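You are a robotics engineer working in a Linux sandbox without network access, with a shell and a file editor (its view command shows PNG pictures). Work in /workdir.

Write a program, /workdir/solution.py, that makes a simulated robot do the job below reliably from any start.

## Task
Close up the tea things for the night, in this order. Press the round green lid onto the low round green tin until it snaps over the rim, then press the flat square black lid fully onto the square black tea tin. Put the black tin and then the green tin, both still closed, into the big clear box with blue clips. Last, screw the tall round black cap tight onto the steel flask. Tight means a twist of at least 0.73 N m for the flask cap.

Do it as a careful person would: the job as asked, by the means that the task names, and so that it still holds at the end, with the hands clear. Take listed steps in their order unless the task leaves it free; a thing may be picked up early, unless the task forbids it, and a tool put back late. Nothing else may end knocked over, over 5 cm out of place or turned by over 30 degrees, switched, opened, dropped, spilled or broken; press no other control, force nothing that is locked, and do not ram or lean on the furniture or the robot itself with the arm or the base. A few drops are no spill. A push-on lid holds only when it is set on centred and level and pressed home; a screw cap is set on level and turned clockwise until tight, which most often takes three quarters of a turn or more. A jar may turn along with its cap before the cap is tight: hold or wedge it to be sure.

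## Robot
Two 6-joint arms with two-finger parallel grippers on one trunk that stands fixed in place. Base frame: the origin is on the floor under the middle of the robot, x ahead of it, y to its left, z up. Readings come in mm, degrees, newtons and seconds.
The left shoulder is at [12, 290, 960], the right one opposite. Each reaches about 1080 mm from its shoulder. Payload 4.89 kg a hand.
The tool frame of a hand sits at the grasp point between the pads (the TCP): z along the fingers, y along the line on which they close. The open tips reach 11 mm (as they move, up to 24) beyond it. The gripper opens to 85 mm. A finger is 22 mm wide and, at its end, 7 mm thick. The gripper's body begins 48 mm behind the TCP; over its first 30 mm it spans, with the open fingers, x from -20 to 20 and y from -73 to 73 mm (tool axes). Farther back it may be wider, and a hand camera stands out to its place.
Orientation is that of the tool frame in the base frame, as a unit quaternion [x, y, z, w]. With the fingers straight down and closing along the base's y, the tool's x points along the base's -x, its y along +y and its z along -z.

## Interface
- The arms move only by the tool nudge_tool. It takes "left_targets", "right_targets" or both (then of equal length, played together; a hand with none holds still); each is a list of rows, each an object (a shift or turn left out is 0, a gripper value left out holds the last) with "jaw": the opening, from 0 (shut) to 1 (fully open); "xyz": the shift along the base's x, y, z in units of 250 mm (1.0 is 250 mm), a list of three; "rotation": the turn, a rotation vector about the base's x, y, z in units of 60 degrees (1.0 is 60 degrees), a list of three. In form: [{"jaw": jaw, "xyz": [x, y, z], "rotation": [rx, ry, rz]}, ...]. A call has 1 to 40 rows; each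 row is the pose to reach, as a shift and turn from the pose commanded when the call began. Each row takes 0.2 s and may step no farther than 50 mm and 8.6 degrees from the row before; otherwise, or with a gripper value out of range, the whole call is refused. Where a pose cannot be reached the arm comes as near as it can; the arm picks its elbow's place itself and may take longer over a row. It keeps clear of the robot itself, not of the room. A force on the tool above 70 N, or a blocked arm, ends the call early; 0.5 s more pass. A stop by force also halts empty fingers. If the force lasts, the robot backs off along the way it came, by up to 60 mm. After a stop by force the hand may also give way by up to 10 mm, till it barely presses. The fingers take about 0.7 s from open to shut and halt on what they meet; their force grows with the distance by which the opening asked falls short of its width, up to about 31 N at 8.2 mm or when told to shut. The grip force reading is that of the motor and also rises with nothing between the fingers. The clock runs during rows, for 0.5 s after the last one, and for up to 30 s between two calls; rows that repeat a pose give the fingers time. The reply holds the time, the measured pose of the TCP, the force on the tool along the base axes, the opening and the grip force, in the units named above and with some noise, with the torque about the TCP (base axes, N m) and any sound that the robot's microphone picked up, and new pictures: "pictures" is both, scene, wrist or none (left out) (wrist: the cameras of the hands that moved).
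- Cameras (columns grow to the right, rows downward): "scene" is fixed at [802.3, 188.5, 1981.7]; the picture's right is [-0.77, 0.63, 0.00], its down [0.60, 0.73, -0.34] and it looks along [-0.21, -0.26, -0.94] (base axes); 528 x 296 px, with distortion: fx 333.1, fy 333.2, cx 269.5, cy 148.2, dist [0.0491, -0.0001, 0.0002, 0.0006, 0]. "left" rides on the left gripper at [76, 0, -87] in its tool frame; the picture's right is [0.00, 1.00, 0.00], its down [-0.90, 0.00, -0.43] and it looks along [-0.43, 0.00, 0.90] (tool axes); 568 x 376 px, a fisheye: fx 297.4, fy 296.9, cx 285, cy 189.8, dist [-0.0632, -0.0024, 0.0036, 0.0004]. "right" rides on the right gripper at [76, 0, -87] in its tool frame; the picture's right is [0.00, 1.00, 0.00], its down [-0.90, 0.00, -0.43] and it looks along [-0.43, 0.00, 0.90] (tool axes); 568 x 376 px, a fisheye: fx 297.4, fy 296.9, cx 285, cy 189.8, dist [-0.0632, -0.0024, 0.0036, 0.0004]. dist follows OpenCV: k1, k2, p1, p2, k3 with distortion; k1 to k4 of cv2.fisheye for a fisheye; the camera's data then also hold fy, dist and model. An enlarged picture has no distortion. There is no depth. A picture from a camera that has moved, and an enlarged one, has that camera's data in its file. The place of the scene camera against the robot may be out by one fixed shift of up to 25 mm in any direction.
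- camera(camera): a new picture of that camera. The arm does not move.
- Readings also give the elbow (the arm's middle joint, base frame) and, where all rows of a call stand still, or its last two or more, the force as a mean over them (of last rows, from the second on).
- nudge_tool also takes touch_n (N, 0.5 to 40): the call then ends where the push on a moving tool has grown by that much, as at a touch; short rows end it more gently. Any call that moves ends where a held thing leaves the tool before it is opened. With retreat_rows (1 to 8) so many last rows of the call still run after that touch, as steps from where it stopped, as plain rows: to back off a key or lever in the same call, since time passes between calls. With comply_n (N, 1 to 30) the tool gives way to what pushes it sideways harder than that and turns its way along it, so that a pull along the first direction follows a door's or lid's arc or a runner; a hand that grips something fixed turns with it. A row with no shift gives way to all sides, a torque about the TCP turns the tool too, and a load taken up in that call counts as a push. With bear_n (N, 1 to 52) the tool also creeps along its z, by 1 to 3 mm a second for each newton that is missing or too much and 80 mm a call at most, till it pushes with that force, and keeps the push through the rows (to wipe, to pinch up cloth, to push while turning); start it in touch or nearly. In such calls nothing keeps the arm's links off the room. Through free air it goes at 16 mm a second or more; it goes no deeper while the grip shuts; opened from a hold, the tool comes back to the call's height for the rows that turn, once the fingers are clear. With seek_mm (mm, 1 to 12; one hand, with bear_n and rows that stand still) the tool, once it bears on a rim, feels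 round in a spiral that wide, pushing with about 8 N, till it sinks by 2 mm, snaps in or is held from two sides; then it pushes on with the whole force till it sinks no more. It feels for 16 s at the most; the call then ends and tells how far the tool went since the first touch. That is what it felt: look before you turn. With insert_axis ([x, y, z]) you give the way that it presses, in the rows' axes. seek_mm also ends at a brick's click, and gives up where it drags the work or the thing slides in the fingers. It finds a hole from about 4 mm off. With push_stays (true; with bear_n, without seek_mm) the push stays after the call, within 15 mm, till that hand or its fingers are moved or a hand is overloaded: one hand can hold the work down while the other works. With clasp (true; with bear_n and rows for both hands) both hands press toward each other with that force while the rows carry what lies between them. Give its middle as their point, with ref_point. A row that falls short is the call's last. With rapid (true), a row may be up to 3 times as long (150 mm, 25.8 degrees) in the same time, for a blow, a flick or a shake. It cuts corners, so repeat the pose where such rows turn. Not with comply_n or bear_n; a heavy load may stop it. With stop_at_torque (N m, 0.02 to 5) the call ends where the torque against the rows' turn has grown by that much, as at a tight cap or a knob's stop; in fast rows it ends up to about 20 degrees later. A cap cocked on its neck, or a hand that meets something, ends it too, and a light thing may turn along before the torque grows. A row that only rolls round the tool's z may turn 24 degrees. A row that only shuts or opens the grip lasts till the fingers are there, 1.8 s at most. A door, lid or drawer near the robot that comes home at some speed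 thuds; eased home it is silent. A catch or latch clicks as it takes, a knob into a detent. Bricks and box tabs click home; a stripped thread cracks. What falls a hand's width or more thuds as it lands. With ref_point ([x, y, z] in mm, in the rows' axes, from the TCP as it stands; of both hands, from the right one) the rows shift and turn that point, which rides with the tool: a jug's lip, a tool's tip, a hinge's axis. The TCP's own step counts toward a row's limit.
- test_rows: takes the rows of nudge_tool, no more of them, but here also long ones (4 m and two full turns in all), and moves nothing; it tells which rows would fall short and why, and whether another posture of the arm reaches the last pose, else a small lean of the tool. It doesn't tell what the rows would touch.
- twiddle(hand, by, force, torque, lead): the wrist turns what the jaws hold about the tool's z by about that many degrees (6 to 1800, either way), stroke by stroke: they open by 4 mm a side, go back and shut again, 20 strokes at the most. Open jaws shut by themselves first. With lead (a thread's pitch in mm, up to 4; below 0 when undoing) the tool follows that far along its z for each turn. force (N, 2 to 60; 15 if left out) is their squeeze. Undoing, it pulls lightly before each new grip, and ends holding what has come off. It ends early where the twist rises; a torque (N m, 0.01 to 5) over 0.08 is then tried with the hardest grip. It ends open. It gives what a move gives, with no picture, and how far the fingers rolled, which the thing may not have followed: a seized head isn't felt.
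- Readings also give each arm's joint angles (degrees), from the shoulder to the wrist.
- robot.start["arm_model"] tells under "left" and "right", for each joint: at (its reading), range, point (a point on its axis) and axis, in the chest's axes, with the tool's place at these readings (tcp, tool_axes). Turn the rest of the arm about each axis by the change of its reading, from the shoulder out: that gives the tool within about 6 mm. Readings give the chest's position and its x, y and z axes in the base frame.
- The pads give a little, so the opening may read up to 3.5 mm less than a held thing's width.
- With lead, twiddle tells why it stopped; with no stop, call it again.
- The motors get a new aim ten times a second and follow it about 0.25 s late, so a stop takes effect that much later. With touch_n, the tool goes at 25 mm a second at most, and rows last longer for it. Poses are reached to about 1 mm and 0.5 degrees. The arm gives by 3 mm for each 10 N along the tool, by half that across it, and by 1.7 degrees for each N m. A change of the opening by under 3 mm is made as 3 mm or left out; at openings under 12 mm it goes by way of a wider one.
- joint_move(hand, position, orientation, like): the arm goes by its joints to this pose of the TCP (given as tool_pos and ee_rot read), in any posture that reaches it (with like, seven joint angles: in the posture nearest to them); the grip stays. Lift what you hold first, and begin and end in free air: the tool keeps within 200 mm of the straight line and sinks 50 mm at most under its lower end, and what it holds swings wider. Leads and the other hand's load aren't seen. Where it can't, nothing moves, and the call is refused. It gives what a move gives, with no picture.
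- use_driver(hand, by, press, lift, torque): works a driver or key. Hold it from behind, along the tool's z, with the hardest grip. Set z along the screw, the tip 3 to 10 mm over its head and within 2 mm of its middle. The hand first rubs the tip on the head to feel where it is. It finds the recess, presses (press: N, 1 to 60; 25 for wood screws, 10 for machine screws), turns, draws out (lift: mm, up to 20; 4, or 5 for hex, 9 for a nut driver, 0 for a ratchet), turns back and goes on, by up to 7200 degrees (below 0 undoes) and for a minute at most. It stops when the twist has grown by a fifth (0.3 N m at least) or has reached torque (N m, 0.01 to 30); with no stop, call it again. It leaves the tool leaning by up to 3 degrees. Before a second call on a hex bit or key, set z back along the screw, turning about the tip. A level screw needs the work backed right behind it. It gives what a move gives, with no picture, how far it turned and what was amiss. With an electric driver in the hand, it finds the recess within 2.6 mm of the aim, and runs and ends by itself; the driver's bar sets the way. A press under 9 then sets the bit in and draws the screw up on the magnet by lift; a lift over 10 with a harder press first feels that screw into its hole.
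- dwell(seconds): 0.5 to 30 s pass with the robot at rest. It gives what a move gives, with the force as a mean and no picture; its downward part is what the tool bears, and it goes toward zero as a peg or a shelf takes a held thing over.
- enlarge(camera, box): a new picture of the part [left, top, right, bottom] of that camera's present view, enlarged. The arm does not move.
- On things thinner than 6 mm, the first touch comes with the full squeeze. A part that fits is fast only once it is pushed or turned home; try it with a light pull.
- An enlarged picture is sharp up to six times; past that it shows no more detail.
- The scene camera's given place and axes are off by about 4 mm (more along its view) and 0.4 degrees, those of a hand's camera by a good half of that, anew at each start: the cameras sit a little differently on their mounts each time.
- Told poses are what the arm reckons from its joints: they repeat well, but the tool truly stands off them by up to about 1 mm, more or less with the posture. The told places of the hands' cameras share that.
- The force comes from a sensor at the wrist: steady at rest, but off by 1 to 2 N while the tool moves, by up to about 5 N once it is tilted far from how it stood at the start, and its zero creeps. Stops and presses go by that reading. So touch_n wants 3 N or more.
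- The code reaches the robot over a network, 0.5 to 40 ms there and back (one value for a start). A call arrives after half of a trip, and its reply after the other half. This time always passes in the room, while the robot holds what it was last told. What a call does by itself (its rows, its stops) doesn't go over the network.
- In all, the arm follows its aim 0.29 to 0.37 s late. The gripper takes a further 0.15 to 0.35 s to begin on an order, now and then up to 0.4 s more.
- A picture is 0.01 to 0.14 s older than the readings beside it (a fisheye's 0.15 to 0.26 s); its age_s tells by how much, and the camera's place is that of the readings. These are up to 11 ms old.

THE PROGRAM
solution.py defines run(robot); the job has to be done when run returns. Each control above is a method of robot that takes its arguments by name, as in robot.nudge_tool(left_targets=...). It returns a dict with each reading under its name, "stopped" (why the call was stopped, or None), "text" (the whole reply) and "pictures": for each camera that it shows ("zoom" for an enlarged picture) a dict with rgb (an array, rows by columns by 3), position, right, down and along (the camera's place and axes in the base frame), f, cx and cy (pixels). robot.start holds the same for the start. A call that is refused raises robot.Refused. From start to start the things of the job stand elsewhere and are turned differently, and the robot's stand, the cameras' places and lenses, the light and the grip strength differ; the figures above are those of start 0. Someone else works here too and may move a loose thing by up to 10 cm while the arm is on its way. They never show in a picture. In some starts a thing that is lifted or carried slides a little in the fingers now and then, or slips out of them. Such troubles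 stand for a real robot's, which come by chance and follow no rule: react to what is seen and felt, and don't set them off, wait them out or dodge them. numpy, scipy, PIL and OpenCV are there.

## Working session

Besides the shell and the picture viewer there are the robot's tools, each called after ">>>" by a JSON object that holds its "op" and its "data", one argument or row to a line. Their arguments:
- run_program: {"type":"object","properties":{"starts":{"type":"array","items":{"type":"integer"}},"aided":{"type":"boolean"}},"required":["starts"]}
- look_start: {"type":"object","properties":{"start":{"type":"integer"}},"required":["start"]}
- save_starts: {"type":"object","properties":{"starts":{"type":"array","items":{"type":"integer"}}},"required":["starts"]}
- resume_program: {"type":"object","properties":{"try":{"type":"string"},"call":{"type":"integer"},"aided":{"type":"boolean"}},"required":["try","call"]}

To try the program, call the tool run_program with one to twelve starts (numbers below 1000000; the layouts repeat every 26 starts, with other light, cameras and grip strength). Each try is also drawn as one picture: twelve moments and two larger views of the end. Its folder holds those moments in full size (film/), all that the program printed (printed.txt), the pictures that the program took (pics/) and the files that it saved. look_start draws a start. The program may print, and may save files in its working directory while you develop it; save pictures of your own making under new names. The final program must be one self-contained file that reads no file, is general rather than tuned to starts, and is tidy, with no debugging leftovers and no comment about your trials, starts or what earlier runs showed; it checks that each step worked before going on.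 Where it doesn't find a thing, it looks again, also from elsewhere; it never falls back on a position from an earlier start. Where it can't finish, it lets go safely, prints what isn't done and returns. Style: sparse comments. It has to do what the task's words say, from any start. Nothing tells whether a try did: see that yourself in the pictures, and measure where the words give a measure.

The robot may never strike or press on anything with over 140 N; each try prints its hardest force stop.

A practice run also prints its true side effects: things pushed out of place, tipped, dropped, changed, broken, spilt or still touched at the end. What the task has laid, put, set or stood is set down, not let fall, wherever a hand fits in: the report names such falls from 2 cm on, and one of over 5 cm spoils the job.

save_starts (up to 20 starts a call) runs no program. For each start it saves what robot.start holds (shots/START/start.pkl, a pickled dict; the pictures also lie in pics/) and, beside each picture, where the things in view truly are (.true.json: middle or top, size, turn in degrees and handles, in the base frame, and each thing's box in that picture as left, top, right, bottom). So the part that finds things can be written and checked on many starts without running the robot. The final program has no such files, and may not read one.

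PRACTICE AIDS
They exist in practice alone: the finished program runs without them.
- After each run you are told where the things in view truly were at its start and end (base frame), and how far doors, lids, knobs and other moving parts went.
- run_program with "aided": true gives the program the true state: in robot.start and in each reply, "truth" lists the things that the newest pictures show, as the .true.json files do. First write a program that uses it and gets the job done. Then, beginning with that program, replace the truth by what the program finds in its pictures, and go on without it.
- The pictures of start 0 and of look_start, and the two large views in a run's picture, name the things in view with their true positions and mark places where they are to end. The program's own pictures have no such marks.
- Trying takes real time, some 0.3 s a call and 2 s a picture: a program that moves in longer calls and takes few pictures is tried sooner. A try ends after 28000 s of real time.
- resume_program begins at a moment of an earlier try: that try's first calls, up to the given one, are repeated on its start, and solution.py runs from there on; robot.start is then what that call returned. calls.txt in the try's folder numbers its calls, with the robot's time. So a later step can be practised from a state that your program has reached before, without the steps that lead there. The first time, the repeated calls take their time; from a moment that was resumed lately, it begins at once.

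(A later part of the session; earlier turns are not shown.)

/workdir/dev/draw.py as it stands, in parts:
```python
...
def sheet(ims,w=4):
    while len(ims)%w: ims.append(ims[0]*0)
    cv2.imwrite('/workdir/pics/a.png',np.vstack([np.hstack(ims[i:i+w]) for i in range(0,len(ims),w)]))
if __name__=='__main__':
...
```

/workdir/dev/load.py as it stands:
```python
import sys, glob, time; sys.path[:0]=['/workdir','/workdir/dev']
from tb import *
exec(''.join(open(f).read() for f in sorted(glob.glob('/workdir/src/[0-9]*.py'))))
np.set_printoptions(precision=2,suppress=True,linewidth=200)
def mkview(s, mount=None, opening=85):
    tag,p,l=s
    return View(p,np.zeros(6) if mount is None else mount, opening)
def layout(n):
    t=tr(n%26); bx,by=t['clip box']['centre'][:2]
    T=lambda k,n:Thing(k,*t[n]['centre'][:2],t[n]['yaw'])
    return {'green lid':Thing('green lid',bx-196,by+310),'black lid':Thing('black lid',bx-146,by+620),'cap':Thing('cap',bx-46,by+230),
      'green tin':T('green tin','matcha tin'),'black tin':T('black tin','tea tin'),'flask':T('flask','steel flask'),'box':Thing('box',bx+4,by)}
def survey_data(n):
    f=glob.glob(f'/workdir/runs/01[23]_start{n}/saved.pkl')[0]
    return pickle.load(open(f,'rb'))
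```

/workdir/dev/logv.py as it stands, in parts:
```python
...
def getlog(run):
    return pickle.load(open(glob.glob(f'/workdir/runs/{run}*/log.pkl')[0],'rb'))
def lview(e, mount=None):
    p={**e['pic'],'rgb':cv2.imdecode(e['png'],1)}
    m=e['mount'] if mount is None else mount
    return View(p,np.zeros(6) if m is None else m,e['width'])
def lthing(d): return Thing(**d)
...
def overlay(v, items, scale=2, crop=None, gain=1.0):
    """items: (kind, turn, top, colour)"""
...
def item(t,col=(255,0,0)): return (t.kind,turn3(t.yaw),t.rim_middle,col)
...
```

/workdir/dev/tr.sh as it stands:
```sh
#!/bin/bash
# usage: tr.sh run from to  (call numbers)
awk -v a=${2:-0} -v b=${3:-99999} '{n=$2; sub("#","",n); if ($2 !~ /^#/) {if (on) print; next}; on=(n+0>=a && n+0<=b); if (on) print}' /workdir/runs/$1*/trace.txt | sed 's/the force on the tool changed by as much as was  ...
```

```bash
cd /workdir; W=190 dev/tr.sh 037_start4 20 160 | grep -vE "fit .*q0.[0-4]|pic.* at \[[-0-9.]*, [-0-9.]*, 1[23]" | awk '!/identify/ || 1' | grep -vE "#(5[0-9]|7[0-9]) " | cut -c1-210 | head -75
```

```text
 390.0 #22 . pic6 left at [875.4, -16.1, 1176.3, 127.8, -35.6, -0.1] flask[916.0, -68.0, 990.0]y98.0t0
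 390.0 #22 . fit flask [917.16, -71.48, 1130.12, 0.0] q1.00
 390.0 #22 recognise View flask False -> flask(917.2,-71.5,y0.0,f850.0)
 391.8 #24 . pic7 left at [845.2, 5.2, 1176.2, 133.1, -35.8, 0.1] flask[916.0, -68.0, 990.0]y98.0t0
 395.7 #28 . pic9 left at [880.4, -15.3, 1176.5, 123.4, -35.6, 0.4] flask[916.0, -68.0, 990.0]y98.0t0
 395.7 #28 . fit flask [915.75, -70.1, 0.0, 0.1, -0.06, -0.06, -0.07, -1.76, -0.4] q1.00
 403.5 #31 . pic10 left at [749.0, 86.2, 1008.4, -16.0, 0.2, 0.3] black tin[736.0, 88.0, 889.0]y173.0t88 black lid[742.0, 138.0, 891.0]y-97.0t88
 403.5 #31 . fit lying black tin [736.96, 88.86, 888.99, 83.06] q0.73
 403.5 #31 . fit lying black tin [735.38, 89.54, 888.99, 264.6] q0.66
 403.5 #31 . fit lying black tin [736.92, 88.71, 888.96, 83.06] q0.74
 403.5 #31 . fit lying black tin [735.37, 89.55, 888.97, 264.59] q0.61
 403.5 #31 recognise View black tin False -> lying black tin(736.9,88.7,y83.1,f850.0)
 403.5 #31 approach -> left
 403.5 #31 fallen -> True
 403.5 #31 turn_over black tin
 405.8 #33 . pic11 left at [750.6, 84.3, 1008.5, -16.0, 0.2, 0.3] black tin[736.0, 88.0, 889.0]y173.0t88 black lid[742.0, 138.0, 891.0]y-97.0t88
 405.8 #33 . fit lying black tin [736.5, 89.07, 888.99, 83.28] q0.70
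 405.8 #33 . fit lying black tin [735.59, 89.72, 888.98, 264.49] q0.68
 405.8 #33 . fit lying black tin [736.48, 88.93, 888.96, 83.22] q0.68
 405.8 #33 . fit lying black tin [735.58, 89.75, 888.98, 264.53] q0.68
 405.8 #33 recognise View black tin False -> None
 409.9 #35 . pic12 left at [722.8, 70.2, 1132.2, 54.0, 0.5, -0.0] black tin[736.0, 88.0, 889.0]y173.0t88 black lid[742.0, 138.0, 891.0]y-97.0t88
 409.9 #35 . fit lying black tin [733.62, 88.17, 889.0, 82.18] q0.52
 409.9 #35 . fit lying black tin [733.61, 88.08, 889.0, 82.21] q0.52
 409.9 #35 . fit lying black tin [733.45, 90.79, 888.99, 261.77] q0.54
 409.9 #35 recognise View black tin False -> None
Trouble: the black tin is not where it was seen.
 409.9 #35 make_safe 
 415.1 #36 survey (black tin,box,cap,flask,green tin) (black tin,box,cap,flask,green tin)
Trouble: the black tin is not where it was seen.
Trouble: the black tin is not where it was seen.
False
 549.9 #80 survey (black tin,box,cap,flask,green tin) (black tin,box,cap,flask,green tin)
 587.1 #96 . fit lying black tin [736.07, 90.53, 888.97, 84.49] q0.68
 587.1 #96 . fit lying black tin [736.61, 91.18, 888.98, 263.99] q0.68
 587.1 #96 . fit lying cap [553.29, -64.45, 887.5, 2.08] q0.79
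 587.1 #96 . fit lying cap [551.61, -64.46, 887.5, 182.15] q0.79
 587.1 #96 . fit lying green tin [566.53, 68.64, 887.99, 2.24] q0.69
 587.1 #96 . fit lying green tin [567.34, 70.78, 887.98, 184.72] q0.81
 587.1 #96 identify (View,View,View,View,View,View) (black tin,box,cap,flask,green tin) 0.40 -> {flask(917.0,-69.0,y0.0,f850.0), box(602.0,-300.0,y0.0,f850.0), lying green tin(567.3,70.8,y18
 587.1 #96 stow_tin green tin
 587.1 #96 right_way_up green tin
 587.1 #96 fallen green tin
 587.1 #96 approach green tin
 608.0 #99 . pic35 left at [591.6, 60.2, 966.1, -22.1, -0.0, 0.2] green tin[571.0, 70.0, 887.0]y114.0t85 green lid[552.0, 70.0, 889.0]y-89.0t85
 608.0 #99 . fit lying green tin [568.54, 67.94, 888.02, 1.88] q0.61
 608.0 #99 . fit lying green tin [567.18, 70.83, 888.0, 182.83] q0.64
 608.0 #99 . fit lying green tin [567.14, 70.79, 887.99, 182.87] q0.62
 608.0 #99 . fit lying green tin [568.47, 68.62, 888.03, 362.05] q0.56
 608.0 #99 recognise View green tin False -> None
 612.2 #101 . pic36 left at [551.3, 53.6, 1131.4, 48.1, 0.3, 0.2] green tin[571.0, 70.0, 887.0]y114.0t85 green lid[552.0, 70.0, 889.0]y-89.0t85 cap[552.0, -66.0, 888.0]y-90.0t90
 612.2 #101 . fit lying green tin [568.88, 68.0, 888.0, -2.11] q0.56
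 612.2 #101 . fit lying green tin [568.83, 70.93, 887.99, 182.89] q0.57
 612.2 #101 . fit lying green tin [569.21, 66.7, 888.0, 174.23] q0.65
 612.2 #101 . fit lying green tin [568.87, 71.58, 887.99, 180.73] q0.68
 612.2 #101 . fit lying green tin [568.41, 72.35, 888.0, 365.61] q0.56
 612.2 #101 . fit lying green tin [569.25, 66.77, 888.0, 176.0] q0.66
 612.2 #101 . fit lying green tin [569.17, 67.87, 888.0, 358.03] q0.63
 612.2 #101 recognise View green tin False -> None
Trouble: the green tin is not where it was seen.
 612.2 #101 make_safe 
 617.2 #102 survey (black tin,box,cap,flask,green tin) (black tin,box,cap,flask,green tin)
 653.1 #118 . fit lying black tin [735.76, 90.83, 888.99, 84.55] q0.68
 653.1 #118 . fit lying black tin [736.01, 91.81, 888.98, 264.02] q0.67
 653.1 #118 . fit lying cap [552.8, -63.85, 887.5, 2.17] q0.80
 653.1 #118 . fit lying cap [551.31, -63.78, 887.5, 181.99] q0.81
 653.1 #118 . fit lying green tin [566.27, 69.55, 887.99, 1.02] q0.67
 653.1 #118 . fit lying green tin [567.21, 71.16, 887.99, 185.02] q0.78
 653.1 #118 identify (View,View,View,View,View,View) (black tin,box,cap,flask,green tin) 0.40 -> {flask(914.0,-69.0,y0.0,f850.0), box(599.0,-300.0,y0.0,f850.0), lying cap(551.3,-63.8,y182.0,
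 653.1 #118 stow_tin green tin
 653.1 #118 right_way_up green tin
 653.1 #118 fallen green tin
 653.1 #118 approach green tin
 673.0 #121 . pic43 left at [591.8, 61.2, 966.8, -22.1, 0.1, 0.1] green tin[571.0, 70.0, 887.0]y114.0t85 green lid[552.0, 70.0, 889.0]y-89.0t85
 673.0 #121 . fit lying green tin [568.26, 68.31, 888.03, 2.25] q0.57
```

```bash
cd /workdir/dev; rm -f ../pics/a.png; python - <<'E'
from logv import *
L=getlog('037_start4'); ims=[]
close=[i for i,e in enumerate(L) if e['pose'][2]<1200]
print([(i,L[i]['n']) for i in close])
for i in [close[k] for k in (4,5,10,11,12,13,14,15)]:
    e=L[i]; v=lview(e)
    im=overlay(v,[item(lthing(t)) for n,t in e['things'].items() if 'tin' in n],scale=1)
    cv2.putText(im,str(e['n']),(5,25),0,0.8,(255,255,0),2); ims.append(im[:300,110:460])
from PIL import Image
Image.fromarray(np.concatenate([np.concatenate(ims[:4],1),np.concatenate(ims[4:],1)],0)).save('/workdir/pics/a.png')
E
```

```text
[(6, 22), (7, 24), (9, 28), (10, 31), (11, 33), (12, 35), (19, 55), (20, 57), (27, 77), (28, 79), (35, 99), (36, 101), (43, 121), (44, 123), (45, 125), (46, 127), (47, 137), (48, 143), (49, 155), (50, 157), (57, 177), (58, 179), (65, 200), (66, 202), (73, 223), (74, 225), (81, 246), (82, 248)]
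```

View /workdir/pics/a.png

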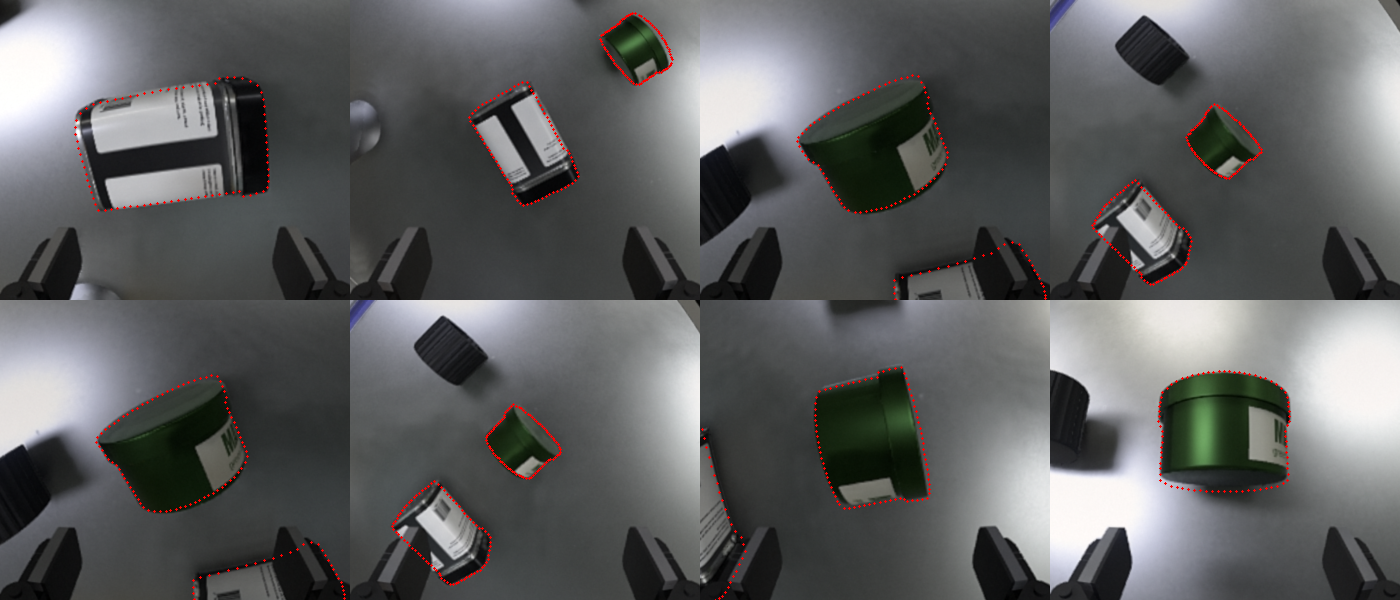

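```bash
cd /workdir && ls && wc -l src/* && cat src/00_head.py src/10_things.py
```

```text
__pycache__
build.sh
dev
devbuild.sh
pics
runs
shots
solution.py
src
src_v1
src_v2
src_v3
start0
tb.py
   37 src/00_head.py
  133 src/10_things.py
  230 src/20_arm.py
   87 src/30_robot.py
  275 src/40_vision.py
  292 src/50_plans.py
  201 src/60_sight.py
  498 src/70_job.py
 1753 total
"""Close the two tea tins, put them into the clip box, and screw the cap onto the flask."""
import copy
import math
from collections import namedtuple
from dataclasses import dataclass, replace
from itertools import product

import cv2
import numpy as np
from scipy.ndimage import gaussian_filter1d
from scipy.optimize import least_squares
from scipy.spatial import ConvexHull
from scipy.spatial.transform import Rotation

HANDS = ("left", "right")
UP = np.array([0.0, 0.0, 1.0])
BENCH = 850.0
BOX_FLOOR = BENCH + 3.7
OPEN = 85.0
RNG = np.random.default_rng(0)


class Trouble(Exception):
    """A step did not go as planned."""


def other(hand):
    return HANDS[hand == "left"]


def wrap(angle, period=360.0):
    return (angle + period / 2) % period - period / 2


def turn2(angle):
    c, s = math.cos(math.radians(angle)), math.sin(math.radians(angle))
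    return np.array([[c, -s], [s, c]])


# ---------------------------------------------------------------- things

@dataclass(frozen=True)
class Shape:
    """An upright prism with a rounded rectangle for its outline (mm)."""
    half_x: float
    half_y: float
    corner: float
    height: float

    @property
    def round(self):
        return self.corner >= self.half_x

    @property
    def period(self):
        return 90.0 if self.half_x == self.half_y else 180.0

    def outline(self, count):
        """Evenly spaced points of the outline, and their outward normals."""
        a, b, c = self.half_x - self.corner, self.half_y - self.corner, self.corner
        angle = np.radians(np.concatenate([np.linspace(q, q + 90, 31) for q in (0, 90, 180, 270)] + [[360]]))
        centre = np.repeat([[a, b], [-a, b], [-a, -b], [a, -b], [a, b]], [31, 31, 31, 31, 1], axis=0)
        points = centre + c * np.c_[np.cos(angle), np.sin(angle)]
        run = np.r_[0, np.cumsum(np.linalg.norm(np.diff(points, axis=0), axis=1) + 1e-9)]
        at = (np.arange(count) + 0.5) / count * run[-1]
        angle = np.interp(at, run, angle)
        points = np.c_[np.interp(at, run, points[:, 0]), np.interp(at, run, points[:, 1])]
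        return points, np.c_[np.cos(angle), np.sin(angle)]

    def distance(self, x, y):
        x, y = np.abs(x) - self.half_x + self.corner, np.abs(y) - self.half_y + self.corner
        return np.hypot(np.maximum(x, 0), np.maximum(y, 0)) + np.minimum(np.maximum(x, y), 0) - self.corner


def disc(diameter, height):
    return Shape(diameter / 2, diameter / 2, diameter / 2, height)


def square(side, corner, height):
    return Shape(side / 2, side / 2, corner, height)


@dataclass(frozen=True)
class Kind:
    body: Shape         # what a finger meets
    rim: Shape          # the top edge that a camera sees, at its height
    colour: str
    hem: Shape = None   # a cover's lower edge, or the inner edge of the box's rim
    depth: float = 0.0  # how far below the top the fingertips grip


KINDS = {
    "green lid": Kind(disc(79, 13), disc(77.1, 12.3), "green", disc(76.6, -0.7), 11),
    "green tin": Kind(disc(72, 44), disc(71.1, 43.6), "green"),
    "closed green tin": Kind(disc(79, 48), disc(77.1, 47.2), "green", disc(76.6, 34.2), 22),
    "black lid": Kind(square(82, 14, 18), square(74.8, 14.8, 17.4), "black", square(77.3, 15.5, 1.1), 16),
    "black tin": Kind(square(74, 12, 113), square(70.6, 13.9, 112.4), "hollow"),
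    "closed black tin": Kind(square(82, 14, 116), square(74.8, 14.8, 115.8), "black", square(77.3, 15.5, 99.5), 26),
    "cap": Kind(disc(75, 46), disc(74.8, 44.4), "black", disc(75, 0), 27),
    "flask": Kind(disc(78, 280), disc(47.2, 279), "black"),
    "closed flask": Kind(disc(78, 307), disc(74.8, 305.4), "black", disc(75, 261), 27),
    "lying cap": Kind(Shape(23, 37.5, 2, 75), Shape(25, 37.5, 6, 37.5), "black", None, 42),
    "lying green tin": Kind(Shape(24, 39.5, 2, 78), Shape(26, 37.5, 6, 38), "green", None, 42),
    "upturned green tin": Kind(disc(79, 48), disc(71.1, 47.5), "green", disc(77.1, 0.8), 22),
    "lying black tin": Kind(Shape(58, 41, 2, 80), Shape(59, 38, 6, 39), "printed", None, 28),
    "box": Kind(Shape(170, 118, 35, 100), Shape(165, 112.8, 39, 89.5), "clear", Shape(157, 104.7, 34, 89.5)),
}
COVERS = {"green tin": "green lid", "black tin": "black lid", "flask": "cap"}
UPRIGHT = {"lying cap": "cap", "lying green tin": "closed green tin", "upturned green tin": "closed green tin",
           "lying black tin": "closed black tin"}
BOX_INSIDE = Shape(135, 85, 25, 0)
BOX_FLARE = 0.15


@dataclass(frozen=True)
class Thing:
    kind: str
    x: float
    y: float
    yaw: float = 0.0
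    foot: float = BENCH

    @property
    def body(self):
        return KINDS[self.kind].body

    @property
    def rim(self):
        return KINDS[self.kind].rim

    @property
    def xy(self):
        return np.array([self.x, self.y])

    @property
    def top(self):
        return self.foot + self.body.height

    @property
    def rim_middle(self):
        return np.array([self.x, self.y, self.foot + self.rim.height])

    def local(self, xy):
        return (xy - self.xy) @ turn2(self.yaw)

    def at(self, xy, **changes):
        return replace(self, x=float(xy[0]), y=float(xy[1]), **changes)

    def beside(self, points):
        """How far the points are from the thing's walls, sideways."""
        return self.body.distance(*np.moveaxis(self.local(points[..., :2]), -1, 0))

    def distance(self, points):
        side, above = self.beside(points), points[..., 2] - self.top
        return np.hypot(np.maximum(side, 0), np.maximum(above, 0)) + np.minimum(np.maximum(side, above), 0)

    def hull(self, above=-np.inf):
        """Points on the surface."""
        ring = self.body.outline(24)[0] @ turn2(self.yaw).T + self.xy
        levels = np.linspace(max(self.foot, above), self.top, 2 + int(self.body.height // 60))
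        return np.concatenate([np.c_[ring, np.full(len(ring), z)] for z in levels])


class OpenBox(Thing):
    """The box as a hand meets it from inside."""

    def beside(self, points):
        inside = BOX_INSIDE.distance(*np.moveaxis(self.local(points[..., :2]), -1, 0))
        rise = np.clip(points[..., 2], BOX_FLOOR, self.top) - BOX_FLOOR
        return np.maximum(super().beside(points), BOX_FLARE * rise - inside)
```

```bash
cd /workdir && cat dev/tr.sh; dev/tr.sh 037_start4 121 165 2>&1 | head -150
```

```text
#!/bin/bash
# usage: tr.sh run from to  (call numbers)
awk -v a=${2:-0} -v b=${3:-99999} '{n=$2; sub("#","",n); if ($2 !~ /^#/) {if (on) print; next}; on=(n+0>=a && n+0<=b); if (on) print}' /workdir/runs/$1*/trace.txt | sed 's/the force on the tool changed by as much as was asked/TOUCH/; s/ (left hand)//; s/ (right hand)//; s/  */ /g' | cut -c1-${W:-200}
 673.0 #121 . pic43 left at [591.8, 61.2, 966.8, -22.1, 0.1, 0.1] green tin[571.0, 70.0, 887.0]y114.0t85 green lid[552.0, 70.0, 889.0]y-89.0t85
 673.0 #121 . fit lying green tin [568.26, 68.31, 888.03, 2.25] q0.57
 673.0 #121 . fit lying green tin [568.03, 71.1, 888.01, 182.41] q0.61
 673.0 #121 . fit lying green tin [559.76, 109.87, 888.0, 23.06] q0.07
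 673.0 #121 . fit lying green tin [563.93, 113.74, 888.0, 186.57] q0.11
 673.0 #121 . fit lying green tin [586.9, 44.05, 888.0, -5.13] q0.32
 673.0 #121 . fit lying green tin [576.22, 41.89, 888.0, 161.33] q0.10
 673.0 #121 . fit lying green tin [567.21, 71.01, 888.02, 182.72] q0.62
 673.0 #121 . fit lying green tin [568.05, 71.28, 888.03, 361.81] q0.61
 673.0 #121 . fit closed green tin [569.99, 68.41, 897.2, -0.0] q0.29
 673.0 #121 . fit upturned green tin [572.2, 71.44, 897.49, -0.0] q0.40
 673.0 #121 . fit upturned green tin [633.06, 85.91, 897.5, -0.0] q0.25
 673.0 #121 . fit upturned green tin [584.54, 42.46, 897.49, -0.0] q0.23
 673.0 #121 recognise View green tin False -> None
 677.2 #123 . pic44 left at [551.1, 54.1, 1130.7, 48.0, 0.2, 0.4] green tin[571.0, 70.0, 887.0]y114.0t85 green lid[552.0, 70.0, 889.0]y-89.0t85 cap[552.0, -66.0, 888.0]y-90.0t90
 677.2 #123 . fit lying green tin [568.93, 72.63, 888.0, 3.7] q0.66
 677.2 #123 . fit lying green tin [568.95, 71.02, 888.0, 180.83] q0.62
 677.2 #123 . fit lying green tin [582.98, 45.77, 888.0, 14.56] q0.21
 677.2 #123 . fit lying green tin [582.34, 52.75, 888.0, 181.86] q0.28
 677.2 #123 . fit lying green tin [553.92, 88.8, 888.0, -49.89] q0.17
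 677.2 #123 . fit lying green tin [556.75, 92.31, 888.0, 125.33] q0.17
 677.2 #123 . fit lying green tin [568.86, 72.42, 888.0, 4.17] q0.67
 677.2 #123 . fit lying green tin [569.19, 71.31, 887.99, 180.36] q0.74
 677.2 #123 recognise View green tin False -> lying green tin(569.2,71.3,y180.4,f850.0)
 680.1 #125 . pic45 left at [574.3, 96.9, 966.2, 77.9, 0.4, 0.1] green tin[571.0, 70.0, 887.0]y114.0t85 green lid[552.0, 70.0, 889.0]y-89.0t85
 680.1 #125 . fit lying green tin [571.78, 70.46, 887.99, -1.12] q0.43
 680.1 #125 . fit lying green tin [569.63, 70.78, 887.95, 181.71] q0.57
 680.1 #125 . fit lying green tin [568.68, 18.5, 888.0, -7.03] q0.21
 680.1 #125 . fit lying green tin [567.32, 18.54, 888.0, 175.15] q0.20
 680.1 #125 . fit lying green tin [597.72, 61.82, 888.0, -88.12] q0.33
 680.1 #125 . fit lying green tin [597.46, 60.05, 888.0, 82.35] q0.24
 680.1 #125 . fit lying green tin [569.88, 70.77, 887.9, 181.73] q0.57
 680.1 #125 . fit lying green tin [571.5, 70.59, 887.94, 359.3] q0.45
 680.1 #125 recognise View green tin True -> lying green tin(569.9,70.8,y181.7,f850.0)
 680.1 #125 approach -> left
 680.1 #125 fallen -> True
 680.1 #125 turn_over green tin
 680.1 #125 move green tin lying green tin(540.0,80.0,y181.7,f850.0)
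 680.1 #125 fetch green tin lying green tin(540.0,80.0,y181.7,f850.0)
 680.1 #125 take left green tin 0
 680.1 #125 grip_from_above left green tin 0 None
 685.7 #127 . pic46 left at [636.7, 72.9, 935.4, 1.9, -35.6, 0.2] green tin[571.0, 70.0, 887.0]y114.0t85 black tin[736.0, 88.0, 889.0]y173.0t88 green lid[552.0, 70.0, 889.0]y-89.0t85 black lid[742.0, 
 685.7 #127 . fit lying green tin [566.67, 71.02, 888.0, 0.82] q0.43
 685.7 #127 . fit lying green tin [570.27, 70.96, 888.0, 182.04] q0.72
 685.7 #127 . fit lying green tin [560.36, 57.71, 888.0, -87.38] q0.29
 685.7 #127 . fit lying green tin [572.08, 60.63, 888.0, 149.87] q0.29
 685.7 #127 . fit lying green tin [539.08, 80.28, 888.01, -37.08] q0.07
 685.7 #127 . fit lying green tin [544.43, 80.66, 888.0, 107.33] q0.04
 685.7 #127 . fit lying green tin [570.29, 70.96, 888.0, 182.03] q0.72
 685.7 #127 . fit lying green tin [566.78, 71.04, 887.99, 360.67] q0.42
 685.7 #127 recognise View green tin False -> lying green tin(570.3,71.0,y182.0,f850.0)
 685.7 #127 grasp left green tin [570.3, 71.0, 897.0, 2.0, 0.0, 0.0] 54 4 11
 696.9 #133 . left [570.6, 70.4, 896.9, 1.9, -0.3, 0.2] w85.1 g0.1 F[0.5, -0.2, 0.3] Mz0.0 
 698.8 #134 . left [570.7, 70.4, 897.1, 1.9, -0.5, 0.2] w72.0 g26.6 F[0.3, -0.4, 0.5] Mz0.0 
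 698.8 #134 grasp -> True
 698.8 #134 lift left green tin 30
 700.8 #135 lift -> True
 700.8 #135 fetch -> left
 700.8 #135 set_down left lying green tin(540.0,80.0,y181.7,f850.0)
 700.8 #135 hover left lying green tin(540.0,80.0,y181.7,f850.0)
 702.5 #137 . pic47 left at [540.2, 79.8, 911.8, 1.9, -0.3, 0.2] green tin[540.0, 80.0, 902.0]y120.0t84 green lid[521.0, 79.0, 904.0]y-88.0t84
 704.0 #138 hover -> [540.4, 80.0, 897.1, 1.6, -0.5, 0.2]
 704.0 #138 lower left [540.4, 80.0, 897.1, 1.6, -0.5, 0.2]
 708.2 #139 . left [540.5, 79.5, 897.0, 1.9, -0.3, 0.2] w72.0 g26.6 F[0.6, -0.3, 0.2] Mz0.02 pop row 18: TOUCH
 708.2 #139 lower -> -0.10
 708.2 #139 leave left 850.00
 710.0 #140 . left [540.4, 79.6, 897.0, 1.9, -0.3, 0.2] w85.1 g0.0 F[0.6, -0.2, 0.2] Mz0.01 
 714.2 #143 . pic48 left at [564.2, 70.0, 965.5, -22.5, -0.0, 0.1] green tin[534.0, 81.0, 886.0]y104.0t88 green lid[510.0, 81.0, 889.0]y-88.0t88
 714.2 #143 . fit lying green tin [531.13, 78.84, 888.01, 1.78] q0.47
 714.2 #143 . fit lying green tin [531.32, 82.07, 887.95, 182.41] q0.72
 714.2 #143 . fit lying green tin [534.54, 51.92, 888.0, 2.81] q0.31
 714.2 #143 . fit lying green tin [540.27, 49.96, 888.0, 198.66] q0.30
 714.2 #143 . fit lying green tin [529.15, 126.44, 888.0, 8.93] q0.20
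 714.2 #143 . fit lying green tin [530.31, 126.35, 888.0, 181.88] q0.27
 714.2 #143 . fit lying green tin [531.26, 82.06, 887.91, 182.38] q0.72
 714.2 #143 . fit lying green tin [530.69, 81.91, 887.94, 360.79] q0.50
 714.2 #143 recognise View green tin False -> lying green tin(531.3,82.1,y182.4,f850.0)
 714.2 #143 grip_by_top left green tin
 714.2 #143 grasp left green tin [520.1, 81.6, 895.6, 2.4, 40.0, 0.0] 65.00 4
 725.2 #148 . left [520.5, 81.7, 895.7, 2.6, 40.0, 0.1] w85.1 g0.1 F[1.9, 0.1, 0.5] Mz0.08 
 727.5 #149 . left [520.3, 81.7, 895.9, 2.6, 40.0, 0.1] w78.9 g27.0 F[1.8, 0.1, 0.3] Mz0.08 
 727.5 #149 grasp -> True
 727.5 #149 grip_by_top -> ([520.1, 81.6, 895.6, 2.4, 40.0, 0.0],[531.4, 82.1, 882.1, 2.4, -50.0, 0.0])
 736.3 #151 . left [531.5, 81.9, 907.7, 1.9, -49.9, -0.0] w78.9 g26.8 F[-1.4, 0.4, -1.1] Mz0.02 row 3: TOUCH
 738.4 #152 . left [531.5, 81.9, 907.8, 1.9, -49.9, -0.0] w85.1 g0.0 F[-1.6, 0.3, -2.4] Mz0.01 
 740.4 #153 fallen green tin
 740.4 #153 approach green tin
 743.9 #155 . pic49 left at [555.7, 72.5, 975.0, -22.3, -0.2, -0.3] green tin[537.0, 83.0, 886.0]y103.0t87 green lid[531.0, 82.0, 918.0]y-91.0t3
 743.9 #155 . fit closed green tin [531.48, 84.34, 897.2, 0.0] q0.30
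 743.9 #155 . fit lying green tin [518.55, 76.61, 888.0, -16.35] q0.23
 743.9 #155 . fit lying green tin [516.66, 75.15, 888.0, 160.45] q0.20
 743.9 #155 . fit lying green tin [541.73, 87.2, 888.0, 10.99] q0.23
 743.9 #155 . fit lying green tin [542.33, 87.07, 888.0, 198.19] q0.23
 743.9 #155 . fit lying green tin [522.42, 70.9, 888.0, 50.67] q0.21
 743.9 #155 . fit lying green tin [527.18, 60.38, 888.0, 215.07] q0.24
 743.9 #155 . fit upturned green tin [539.59, 89.66, 897.5, 0.0] q0.36
 743.9 #155 . fit upturned green tin [539.55, 89.68, 897.5, 0.0] q0.36
 743.9 #155 . fit upturned green tin [531.43, 71.44, 897.5, 0.0] q0.28
 743.9 #155 recognise View green tin False -> None
 747.9 #157 . pic50 left at [515.8, 65.3, 1140.2, 47.6, -0.0, 0.0] green tin[537.0, 84.0, 886.0]y101.0t87 green lid[531.0, 83.0, 918.0]y-92.0t3
 747.9 #157 . fit closed green tin [532.44, 91.38, 897.21, 0.0] q0.61
 747.9 #157 . fit lying green tin [529.68, 85.72, 888.0, 14.56] q0.26
 747.9 #157 . fit lying green tin [536.12, 90.24, 888.0, 195.7] q0.35
 747.9 #157 . fit lying green tin [538.12, 90.34, 888.0, -8.84] q0.21
 747.9 #157 . fit lying green tin [544.39, 87.51, 888.0, 163.64] q0.28
 747.9 #157 . fit lying green tin [536.94, 75.88, 888.0, -83.31] q0.25
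 747.9 #157 . fit lying green tin [533.87, 76.26, 888.0, 95.62] q0.32
 747.9 #157 . fit upturned green tin [534.41, 94.73, 897.5, 0.0] q0.57
 747.9 #157 . fit upturned green tin [534.24, 94.67, 897.51, 0.0] q0.57
 747.9 #157 . fit upturned green tin [534.35, 94.62, 897.51, 0.0] q0.58
 747.9 #157 . fit upturned green tin [534.31, 94.77, 897.51, 0.0] q0.59
 747.9 #157 . fit upturned green tin [534.3, 94.76, 897.51, 0.0] q0.59
 747.9 #157 . fit upturned green tin [534.35, 94.81, 897.51, 0.0] q0.59
 747.9 #157 recognise View green tin False -> None
Trouble: the green tin is not where it was seen.
 747.9 #157 make_safe 
 753.0 #158 survey (black tin,box,cap,flask,green tin) (black tin,box,cap,flask,green tin)
 756.0 #160 . pic51 right at [430.7, -229.8, 1300.0, -0.1, -0.1, -0.0] 
 758.8 #162 . pic52 right at [680.7, -209.7, 1299.6, -0.2, 14.7, 0.0] box[596.0, -300.0, 900.0]y-90.0t0
 767.8 #165 . pic53 right at [790.3, -119.5, 1340.0, 164.6, -35.0, -0.1] 
```

```bash
cd /workdir && cat src/20_arm.py src/30_robot.py
```

```text
# ---------------------------------------------------------------- arm geometry
# A pose is (x, y, z, spin, pitch, lean): fingers down, leant about x, pitched about y, spun about z.

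FINGERS_DOWN = Rotation.from_quat([0, 1, 0, 0])
SHOULDER = np.array([60.0, 420.0, 960.0])
UPPER_ARM, FOREARM, WRIST_SIDE, WRIST, TOOL = 425.0, 392.0, 134.0, 100.0, 242.0
JOINT_LOW = np.array([-100, -60, 14, -55, 25, -168])
JOINT_HIGH = np.array([100, 105, 150, 262, 144, 168])
LEAST_ROOM, FAIR_ROOM, AMPLE_ROOM = 4.0, 9.0, 25.0


def mirror(hand):
    return np.array([1.0, 1.0 if hand == "left" else -1.0, 1.0])


def make_pose(xy, z, spin=0.0, pitch=0.0, lean=0.0):
    return np.array([xy[0], xy[1], z, spin, pitch, lean], float)


def raised(pose, dz):
    return pose + [0, 0, dz, 0, 0, 0]


def backed(poses, distance):
    """Drawn back from a grip: upward, or level where the hand grips from the side."""
    spin, level = np.radians(poses[..., 3]), poses[..., 4] > 60
    shift = np.stack([-np.cos(spin) * level, -np.sin(spin) * level, ~level], -1)
    return poses + np.concatenate([distance * shift, 0 * shift], -1)


def rotation(pose):
    return Rotation.from_euler("ZYX", pose[..., 3:] * [1, -1, 1], degrees=True) * FINGERS_DOWN


def pose_of(position, rot):
    return np.r_[position, (rot * FINGERS_DOWN.inv()).as_euler("ZYX", degrees=True) * [1, -1, 1]]


def shoulder(hand):
    return (SHOULDER * mirror(hand))[:2]


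def middle_spin(hand, xy):
    """The spin at which the last joint is in the middle of its range."""
    dx, dy = xy - shoulder(hand)
    sideways = math.asin(WRIST_SIDE / max(math.hypot(dx, dy), 2 * WRIST_SIDE))
    return math.degrees(math.atan2(dy, dx) + mirror(hand)[1] * sideways)


def unwound(hand, pose):
    """The same pose, its spin counted the way that the last joint has to turn to it."""
    middle = middle_spin(hand, pose[:2])
    return np.r_[pose[:3], middle + wrap(pose[3] - middle), pose[4:]]


def tip_reach(opening):
    return 11 + 13 * math.sqrt(max(0.0, 1 - (opening / OPEN) ** 2))


def hand_balls(opening):
    """Balls (x, y, z, radius) that cover the hand, in tool axes: those of the fingers, and the rest."""
    h, tip = opening / 2, tip_reach(opening)
    fingers = [(x, s * (h + out), tip - back, r) for s in (-1, 1) for x in (-7, 7)
               for out, back, r in ((4, 4, 4.5), (4, 13, 5), (7, 24, 7), (9, 35, 9))]
    rest = [(x, s * y, z, 16) for s in (-1, 1) for x in (-7, 7)
            for y, z in ((h + 20, tip - 50), (h / 2 + 41, tip - 70), (58, -82))]
    rest += [(0, y, -68, 21) for y in (-22, 0, 22)]
    rest += [(0, 0, -125, 46), (0, 0, -160, 46), (-42, 0, -101, 30), (82, 0, -98, 27), (55, 0, -112, 20)]
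    return np.array(fingers, float), np.array(rest, float)


def arm_links(hand, poses):
    """For each pose: whether the arm reaches it, the tool's axes, and balls that cover the arm."""
    m = mirror(hand)
    axes = rotation(poses).as_matrix()
    along, across = axes[:, :, 2] * m, axes[:, :, 0] * m
    wrist3 = poses[:, :3] * m - TOOL * along - SHOULDER
    span = np.hypot(wrist3[:, 0], wrist3[:, 1])
    azimuth = np.arctan2(wrist3[:, 1], wrist3[:, 0]) + np.arcsin(np.minimum(WRIST_SIDE / span, 1))
    out = np.c_[np.cos(azimuth), np.sin(azimuth), 0 * azimuth]
    side = np.c_[-out[:, 1], out[:, 0], out[:, 2]]
    link = np.cross(along, side)
    sine = np.linalg.norm(link, axis=1) + 1e-9
    link /= sine[:, None]
    wrist2 = wrist3 - WRIST * link
    a, b = (wrist2 * out).sum(1), wrist2[:, 2]
    bend = np.arccos(np.clip((a * a + b * b - UPPER_ARM ** 2 - FOREARM ** 2) / (2 * UPPER_ARM * FOREARM), -1, 1))
    lift = np.arctan2(a, b) - np.arctan2(FOREARM * np.sin(bend), UPPER_ARM + FOREARM * np.cos(bend))
    nod = np.arctan2(link[:, 2], (link * out).sum(1)) + lift + bend
    roll = np.arctan2((np.cross(link, across) * along).sum(1), -(link * across).sum(1))
    joints = np.degrees(np.c_[-azimuth, lift, bend, nod, np.arctan2(sine, -(side * along).sum(1)), roll])
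    reached = ((joints > JOINT_LOW) & (joints < JOINT_HIGH)).all(1) & (span > 260)
    elbow = UPPER_ARM * (np.sin(lift)[:, None] * out + np.cos(lift)[:, None] * UP)
    wrist1 = wrist2 + WRIST_SIDE * side
    limbs = [(-138 * side, elbow - 138 * side, 6, 70), (elbow - 150 * side, elbow + 10 * side, 3, 72),
             (elbow - 7 * side, wrist1 - 7 * side, 10, 54), (wrist1 + 22 * side, wrist2, 5, 54),
             (wrist2 - 25 * link, wrist3, 4, 54), (wrist3 - 35 * along, wrist3 + 50 * along, 3, 52)]
    centres = np.stack([p + (q - p) * t for p, q, count, _ in limbs for t in np.linspace(0, 1, count)], 1)
    radii = np.concatenate([np.full(count, float(r)) for _, _, count, r in limbs])
    return reached, axes, (centres + SHOULDER) * m, radii


def robot_balls(hand, poses, balls):
    reached, axes, centres, radii = arm_links(hand, poses)
    tool = poses[:, None, :3] + balls[:, :3] @ axes.transpose(0, 2, 1)
    return reached, np.concatenate([tool, centres], 1), np.r_[balls[:, 3], radii]


def sampled(corners, step=20.0):
    """Poses along straight legs, about a step apart; a degree counts as 3 mm."""
    poses = [corners[0][None]]
    for a, b in zip(corners, corners[1:]):
        count = max(1, math.ceil(leg_length(a, b) / step))
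        poses.append(a + (b - a) * np.arange(1, count + 1)[:, None] / count)
    return np.concatenate(poses)


def leg_length(a, b):
    return np.linalg.norm((b - a) * [1, 1, 1, 3, 3, 3], axis=-1)


class Space:
    """The room as one arm meets it. Well beyond the `fence` the bench counts as full of tall things."""

    def __init__(self, hand, things, fence, other_pose, load=None, target=None):
        self.hand, self.things, self.fence, self.target = hand, list(things), fence, target
        fingers, rest = hand_balls(OPEN)
        carried = np.zeros((0, 4)) if load is None else np.c_[load, np.zeros(len(load))]
        self.balls = np.concatenate([fingers, carried, rest])
        self.touching, self.in_hand = len(fingers) + len(carried), len(self.balls)
        _, centres, radii = robot_balls(other(hand), other_pose[None], rest)
        self.other = centres[0], radii

    def gaps(self, poses, bench=False):
        """The least gap at each pose (-inf out of reach). The fingers and their load may touch the
        target, and the bench too unless `bench` is set."""
        poses = np.atleast_2d(poses)
        reached, centres, radii = robot_balls(self.hand, poses, self.balls)
        gap = centres[..., 2] - BENCH
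        if not bench:
            gap[:, :self.touching] = np.inf
        if self.fence is not None:
            beyond = (centres[..., :2] @ self.fence[:, :2].T + self.fence[:, 2]).max(2)
            gap = np.minimum(gap, np.maximum(200 - beyond, centres[..., 2] - BENCH - 320))
        for thing in self.things:
            gap = np.minimum(gap, thing.distance(centres))
        if self.target is not None:
            gap[:, self.in_hand - 5:] = np.minimum(gap, self.target.distance(centres))[:, self.in_hand - 5:]
        gap = (gap - radii).min(1)
        theirs, their_radii = self.other
        ours, our_radii = centres[:, radii > 8], radii[radii > 8]
        apart = (ours ** 2).sum(2)[..., None] - 2 * ours @ theirs.T + (theirs ** 2).sum(1)
        gap = np.minimum(gap, (np.sqrt(np.abs(apart)) - their_radii - our_radii[:, None]).min((1, 2)) - 10)
        return np.where(reached, gap, -np.inf)

    def easiest(self, poses, run_up, near=None):
        """Of these poses, each entered straight from `run_up` away, the one with most room: (room, pose)."""
        poses = np.array([unwound(self.hand, pose) for pose in poses])
        way = [poses, raised(poses, 22), backed(poses, run_up / 2), backed(poses, run_up)]
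        room = np.minimum(np.min([self.gaps(stage) for stage in way], 0), AMPLE_ROOM)
        spin = middle_spin(self.hand, poses[0, :2]) if near is None else near[3]
        best = np.argmax(room - 0.03 * np.abs(poses[:, 3] - spin) - 20 * (room < LEAST_ROOM))
        return room[best], poses[best]


Way = namedtuple("Way", "cost corners")


class Router:
    """Finds a short, clear way between two poses. Legs grow from both ends, at first upward and toward
    the shoulder and then at random, until two of them can be joined."""

    def __init__(self, space, start, goal, climb_cost):
        self.space, self.climb_cost = space, climb_cost
        self.ends = np.array([unwound(space.hand, start), unwound(space.hand, goal)])
        self.end_gaps = space.gaps(self.ends, bench=True)
        self.low, self.high = sorted(self.ends[:, 2])

    def length(self, a, b):
        climb = np.abs(np.maximum(a[..., 2], self.high) - np.maximum(b[..., 2], self.high))
        return leg_length(a, b) + 15 + self.climb_cost * climb / 2

    def cost(self, a, b):
        """A leg's length, and more where it passes close to something. Near the ends it may be as close as they are."""
        poses = sampled([a, b])[1:]
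        gaps = self.space.gaps(poses, bench=True)
        need = (self.end_gaps - 1 + 0.06 * leg_length(poses[:, None], self.ends)).min(1)
        if (gaps < np.clip(need, -40, 12)).any():
            return np.inf
        return self.length(a, b) + 0.08 * (np.clip(28 - gaps, 0, 40) ** 2).sum()

    def plain_steps(self, tree):
        pose = tree[0].corners[0]
        inward = shoulder(self.space.hand) - pose[:2]
        for z in self.low + np.array([25, 50, 90, 140, 200, 270, 340]):
            for pull in (0, 120) if z > pose[2] else ():
                yield tree[0], np.r_[pose[:2] + pull * inward / np.linalg.norm(inward), z, pose[3:]]

    def random_steps(self, tree):
        lures = [*self.ends, PARKED[self.space.hand]]
        for _ in range(60):
            way, span = tree[RNG.integers(len(tree))], RNG.choice([15, 40, 100])
            share = np.repeat(RNG.choice([0, 0, 0.3, 0.6, 1], 4), [2, 1, 1, 2])
            step = way.corners[-1] + share * (RNG.choice(lures) - way.corners[-1])
            step += span * RNG.normal([0, 0, 0.5, 0, 0, 0], [1, 1, 1, 0.2, 0, 0])
            yield way, raised(step, max(self.low - step[2], 0))

    def find(self):
        """The corners of the way, or None."""
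        outward, inward = trees = [[Way(0.0, [end])] for end in self.ends]
        best, tried = Way(np.inf, None), set()
        for growth in range(12 if self.end_gaps[1] > -np.inf else 0):
            for tree in trees:
                for way, step in self.random_steps(tree) if growth else self.plain_steps(tree):
                    longer = Way(way.cost + self.cost(way.corners[-1], step), way.corners + [step])
                    if longer.cost < best.cost:
                        tree.append(longer)
            tips = [np.array([way.corners[-1] for way in tree]) for tree in trees]
            so_far = np.add.outer(*([way.cost for way in tree] for tree in trees))
            bounds = so_far + self.length(tips[0][:, None], tips[1])
            pairs = zip(*np.unravel_index(bounds.argsort(None), bounds.shape))
            for i, j in [pair for pair in pairs if pair not in tried][:250]:
                tried.add((i, j))
                if bounds[i, j] < best.cost and (cost := so_far[i, j] + self.cost(tips[0][i], tips[1][j])) < best.cost:
                    best = Way(cost, outward[i].corners + inward[j].corners[::-1])
            if best.cost < self.length(*self.ends) + 250 or best.corners and growth >= 2:
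                break
        return best.corners


# ---------------------------------------------------------------- the robot's calls

class Body:
    """Sends motions and keeps the newest readings."""

    def __init__(self, robot):
        self.robot = robot
        self.readings = dict(robot.start)
        self.snaps = 0
        self.aim = {hand: self.pose(hand) for hand in HANDS}

    def call(self, name, **args):
        try:
            reply = getattr(self.robot, name)(**args)
        except self.robot.Refused as refusal:
            raise Trouble(f"{name} was refused: {refusal}") from refusal
        self.readings.update(reply)
        self.snaps += "heard: snap" in reply["text"]
        return reply

    def pose(self, hand):
        rot = Rotation.from_quat(self.readings[f"{hand}_ee_rot"])
        return unwound(hand, pose_of(self.readings[f"{hand}_tool_pos"], rot))

    def width(self, hand):
        return self.readings[f"{hand}_grip_width"]

    def play(self, hand, poses, jaw=None, **options):
        """One call through the poses."""
        origin, back = self.aim[hand][:3], rotation(self.aim[hand]).inv()
        rows = [{"xyz": ((pose[:3] - origin) / 250).tolist(),
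                 "rotation": ((rotation(pose) * back).as_rotvec(degrees=True) / 60).tolist(),
                 **({} if jaw is None else {"jaw": jaw})} for pose in poses]
        reply = self.call("nudge_tool", **{f"{hand}_targets": rows}, **options)
        self.aim[hand] = self.pose(hand) if reply["stopped"] or "bear_n" in options else unwound(hand, poses[-1])
        return reply

    def follow(self, hand, corners, step=36.0, **options):
        """Go along straight legs, easing into and out of each."""
        poses, at = [], self.aim[hand]
        for corner in corners:
            corner = unwound(hand, corner)
            d = corner - at
            steps = max(np.linalg.norm(d[:3]) / step, np.abs(d[3:]).sum() / min(8.0, step / 4))
            speeds = np.r_[0.4, np.ones(max(0, math.ceil(steps - 0.8))), 0.4]
            poses += [at + d * t for t in np.cumsum(speeds) / speeds.sum()]
            at = corner
        poses += [at, at]
        while poses:
            count = min(len(poses), 40)
            swing = np.abs(np.array(poses[:count])[:, 3:] - self.aim[hand][3:]).sum(1)
            count = max(1, int((np.maximum.accumulate(swing) < 170).sum()))
            reply = self.play(hand, poses[:count], **options)
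            if reply["stopped"]:
                raise Trouble(f"the {hand} arm was {reply['stopped']}")
            poses = poses[count:]
        if np.linalg.norm(self.pose(hand)[:3] - at[:3]) > 8:
            self.aim[hand] = self.pose(hand)
            raise Trouble(f"the {hand} arm fell short")

    def settle(self, hand, pose, within=0.35):
        """Trim the aim until the measured pose is the wanted one."""
        for _ in range(4):
            now = self.pose(hand)
            shift, turn = pose[:3] - now[:3], rotation(pose) * rotation(now).inv()
            if np.linalg.norm(shift[:2]) < within and math.degrees(turn.magnitude()) < 1.5 * within:
                break
            aim = self.aim[hand]
            self.play(hand, [pose_of(aim[:3] + 0.8 * shift, turn ** 0.8 * rotation(aim))] * 2)

    def feel(self, hand, shift, force, step=4.0):
        """Move straight until the push has grown by `force`; tells whether it did."""
        count = min(40, max(1, math.ceil(np.linalg.norm(shift) / step)))
        poses = [self.aim[hand] + np.r_[shift, 0, 0, 0] * (i + 1) / count for i in range(count)]
        stopped = self.play(hand, poses, touch_n=force)["stopped"]
        if stopped and "left the tool" in stopped:
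            raise Trouble(f"the {hand} arm was {stopped}")
        return bool(stopped)

    def jaws(self, hand, opening):
        self.play(hand, [self.aim[hand]] * 3, jaw=opening / OPEN)
        return self.width(hand)

    def weight(self, hand):
        return -self.call("dwell", seconds=0.5)[f"{hand}_mean force"][2]
```

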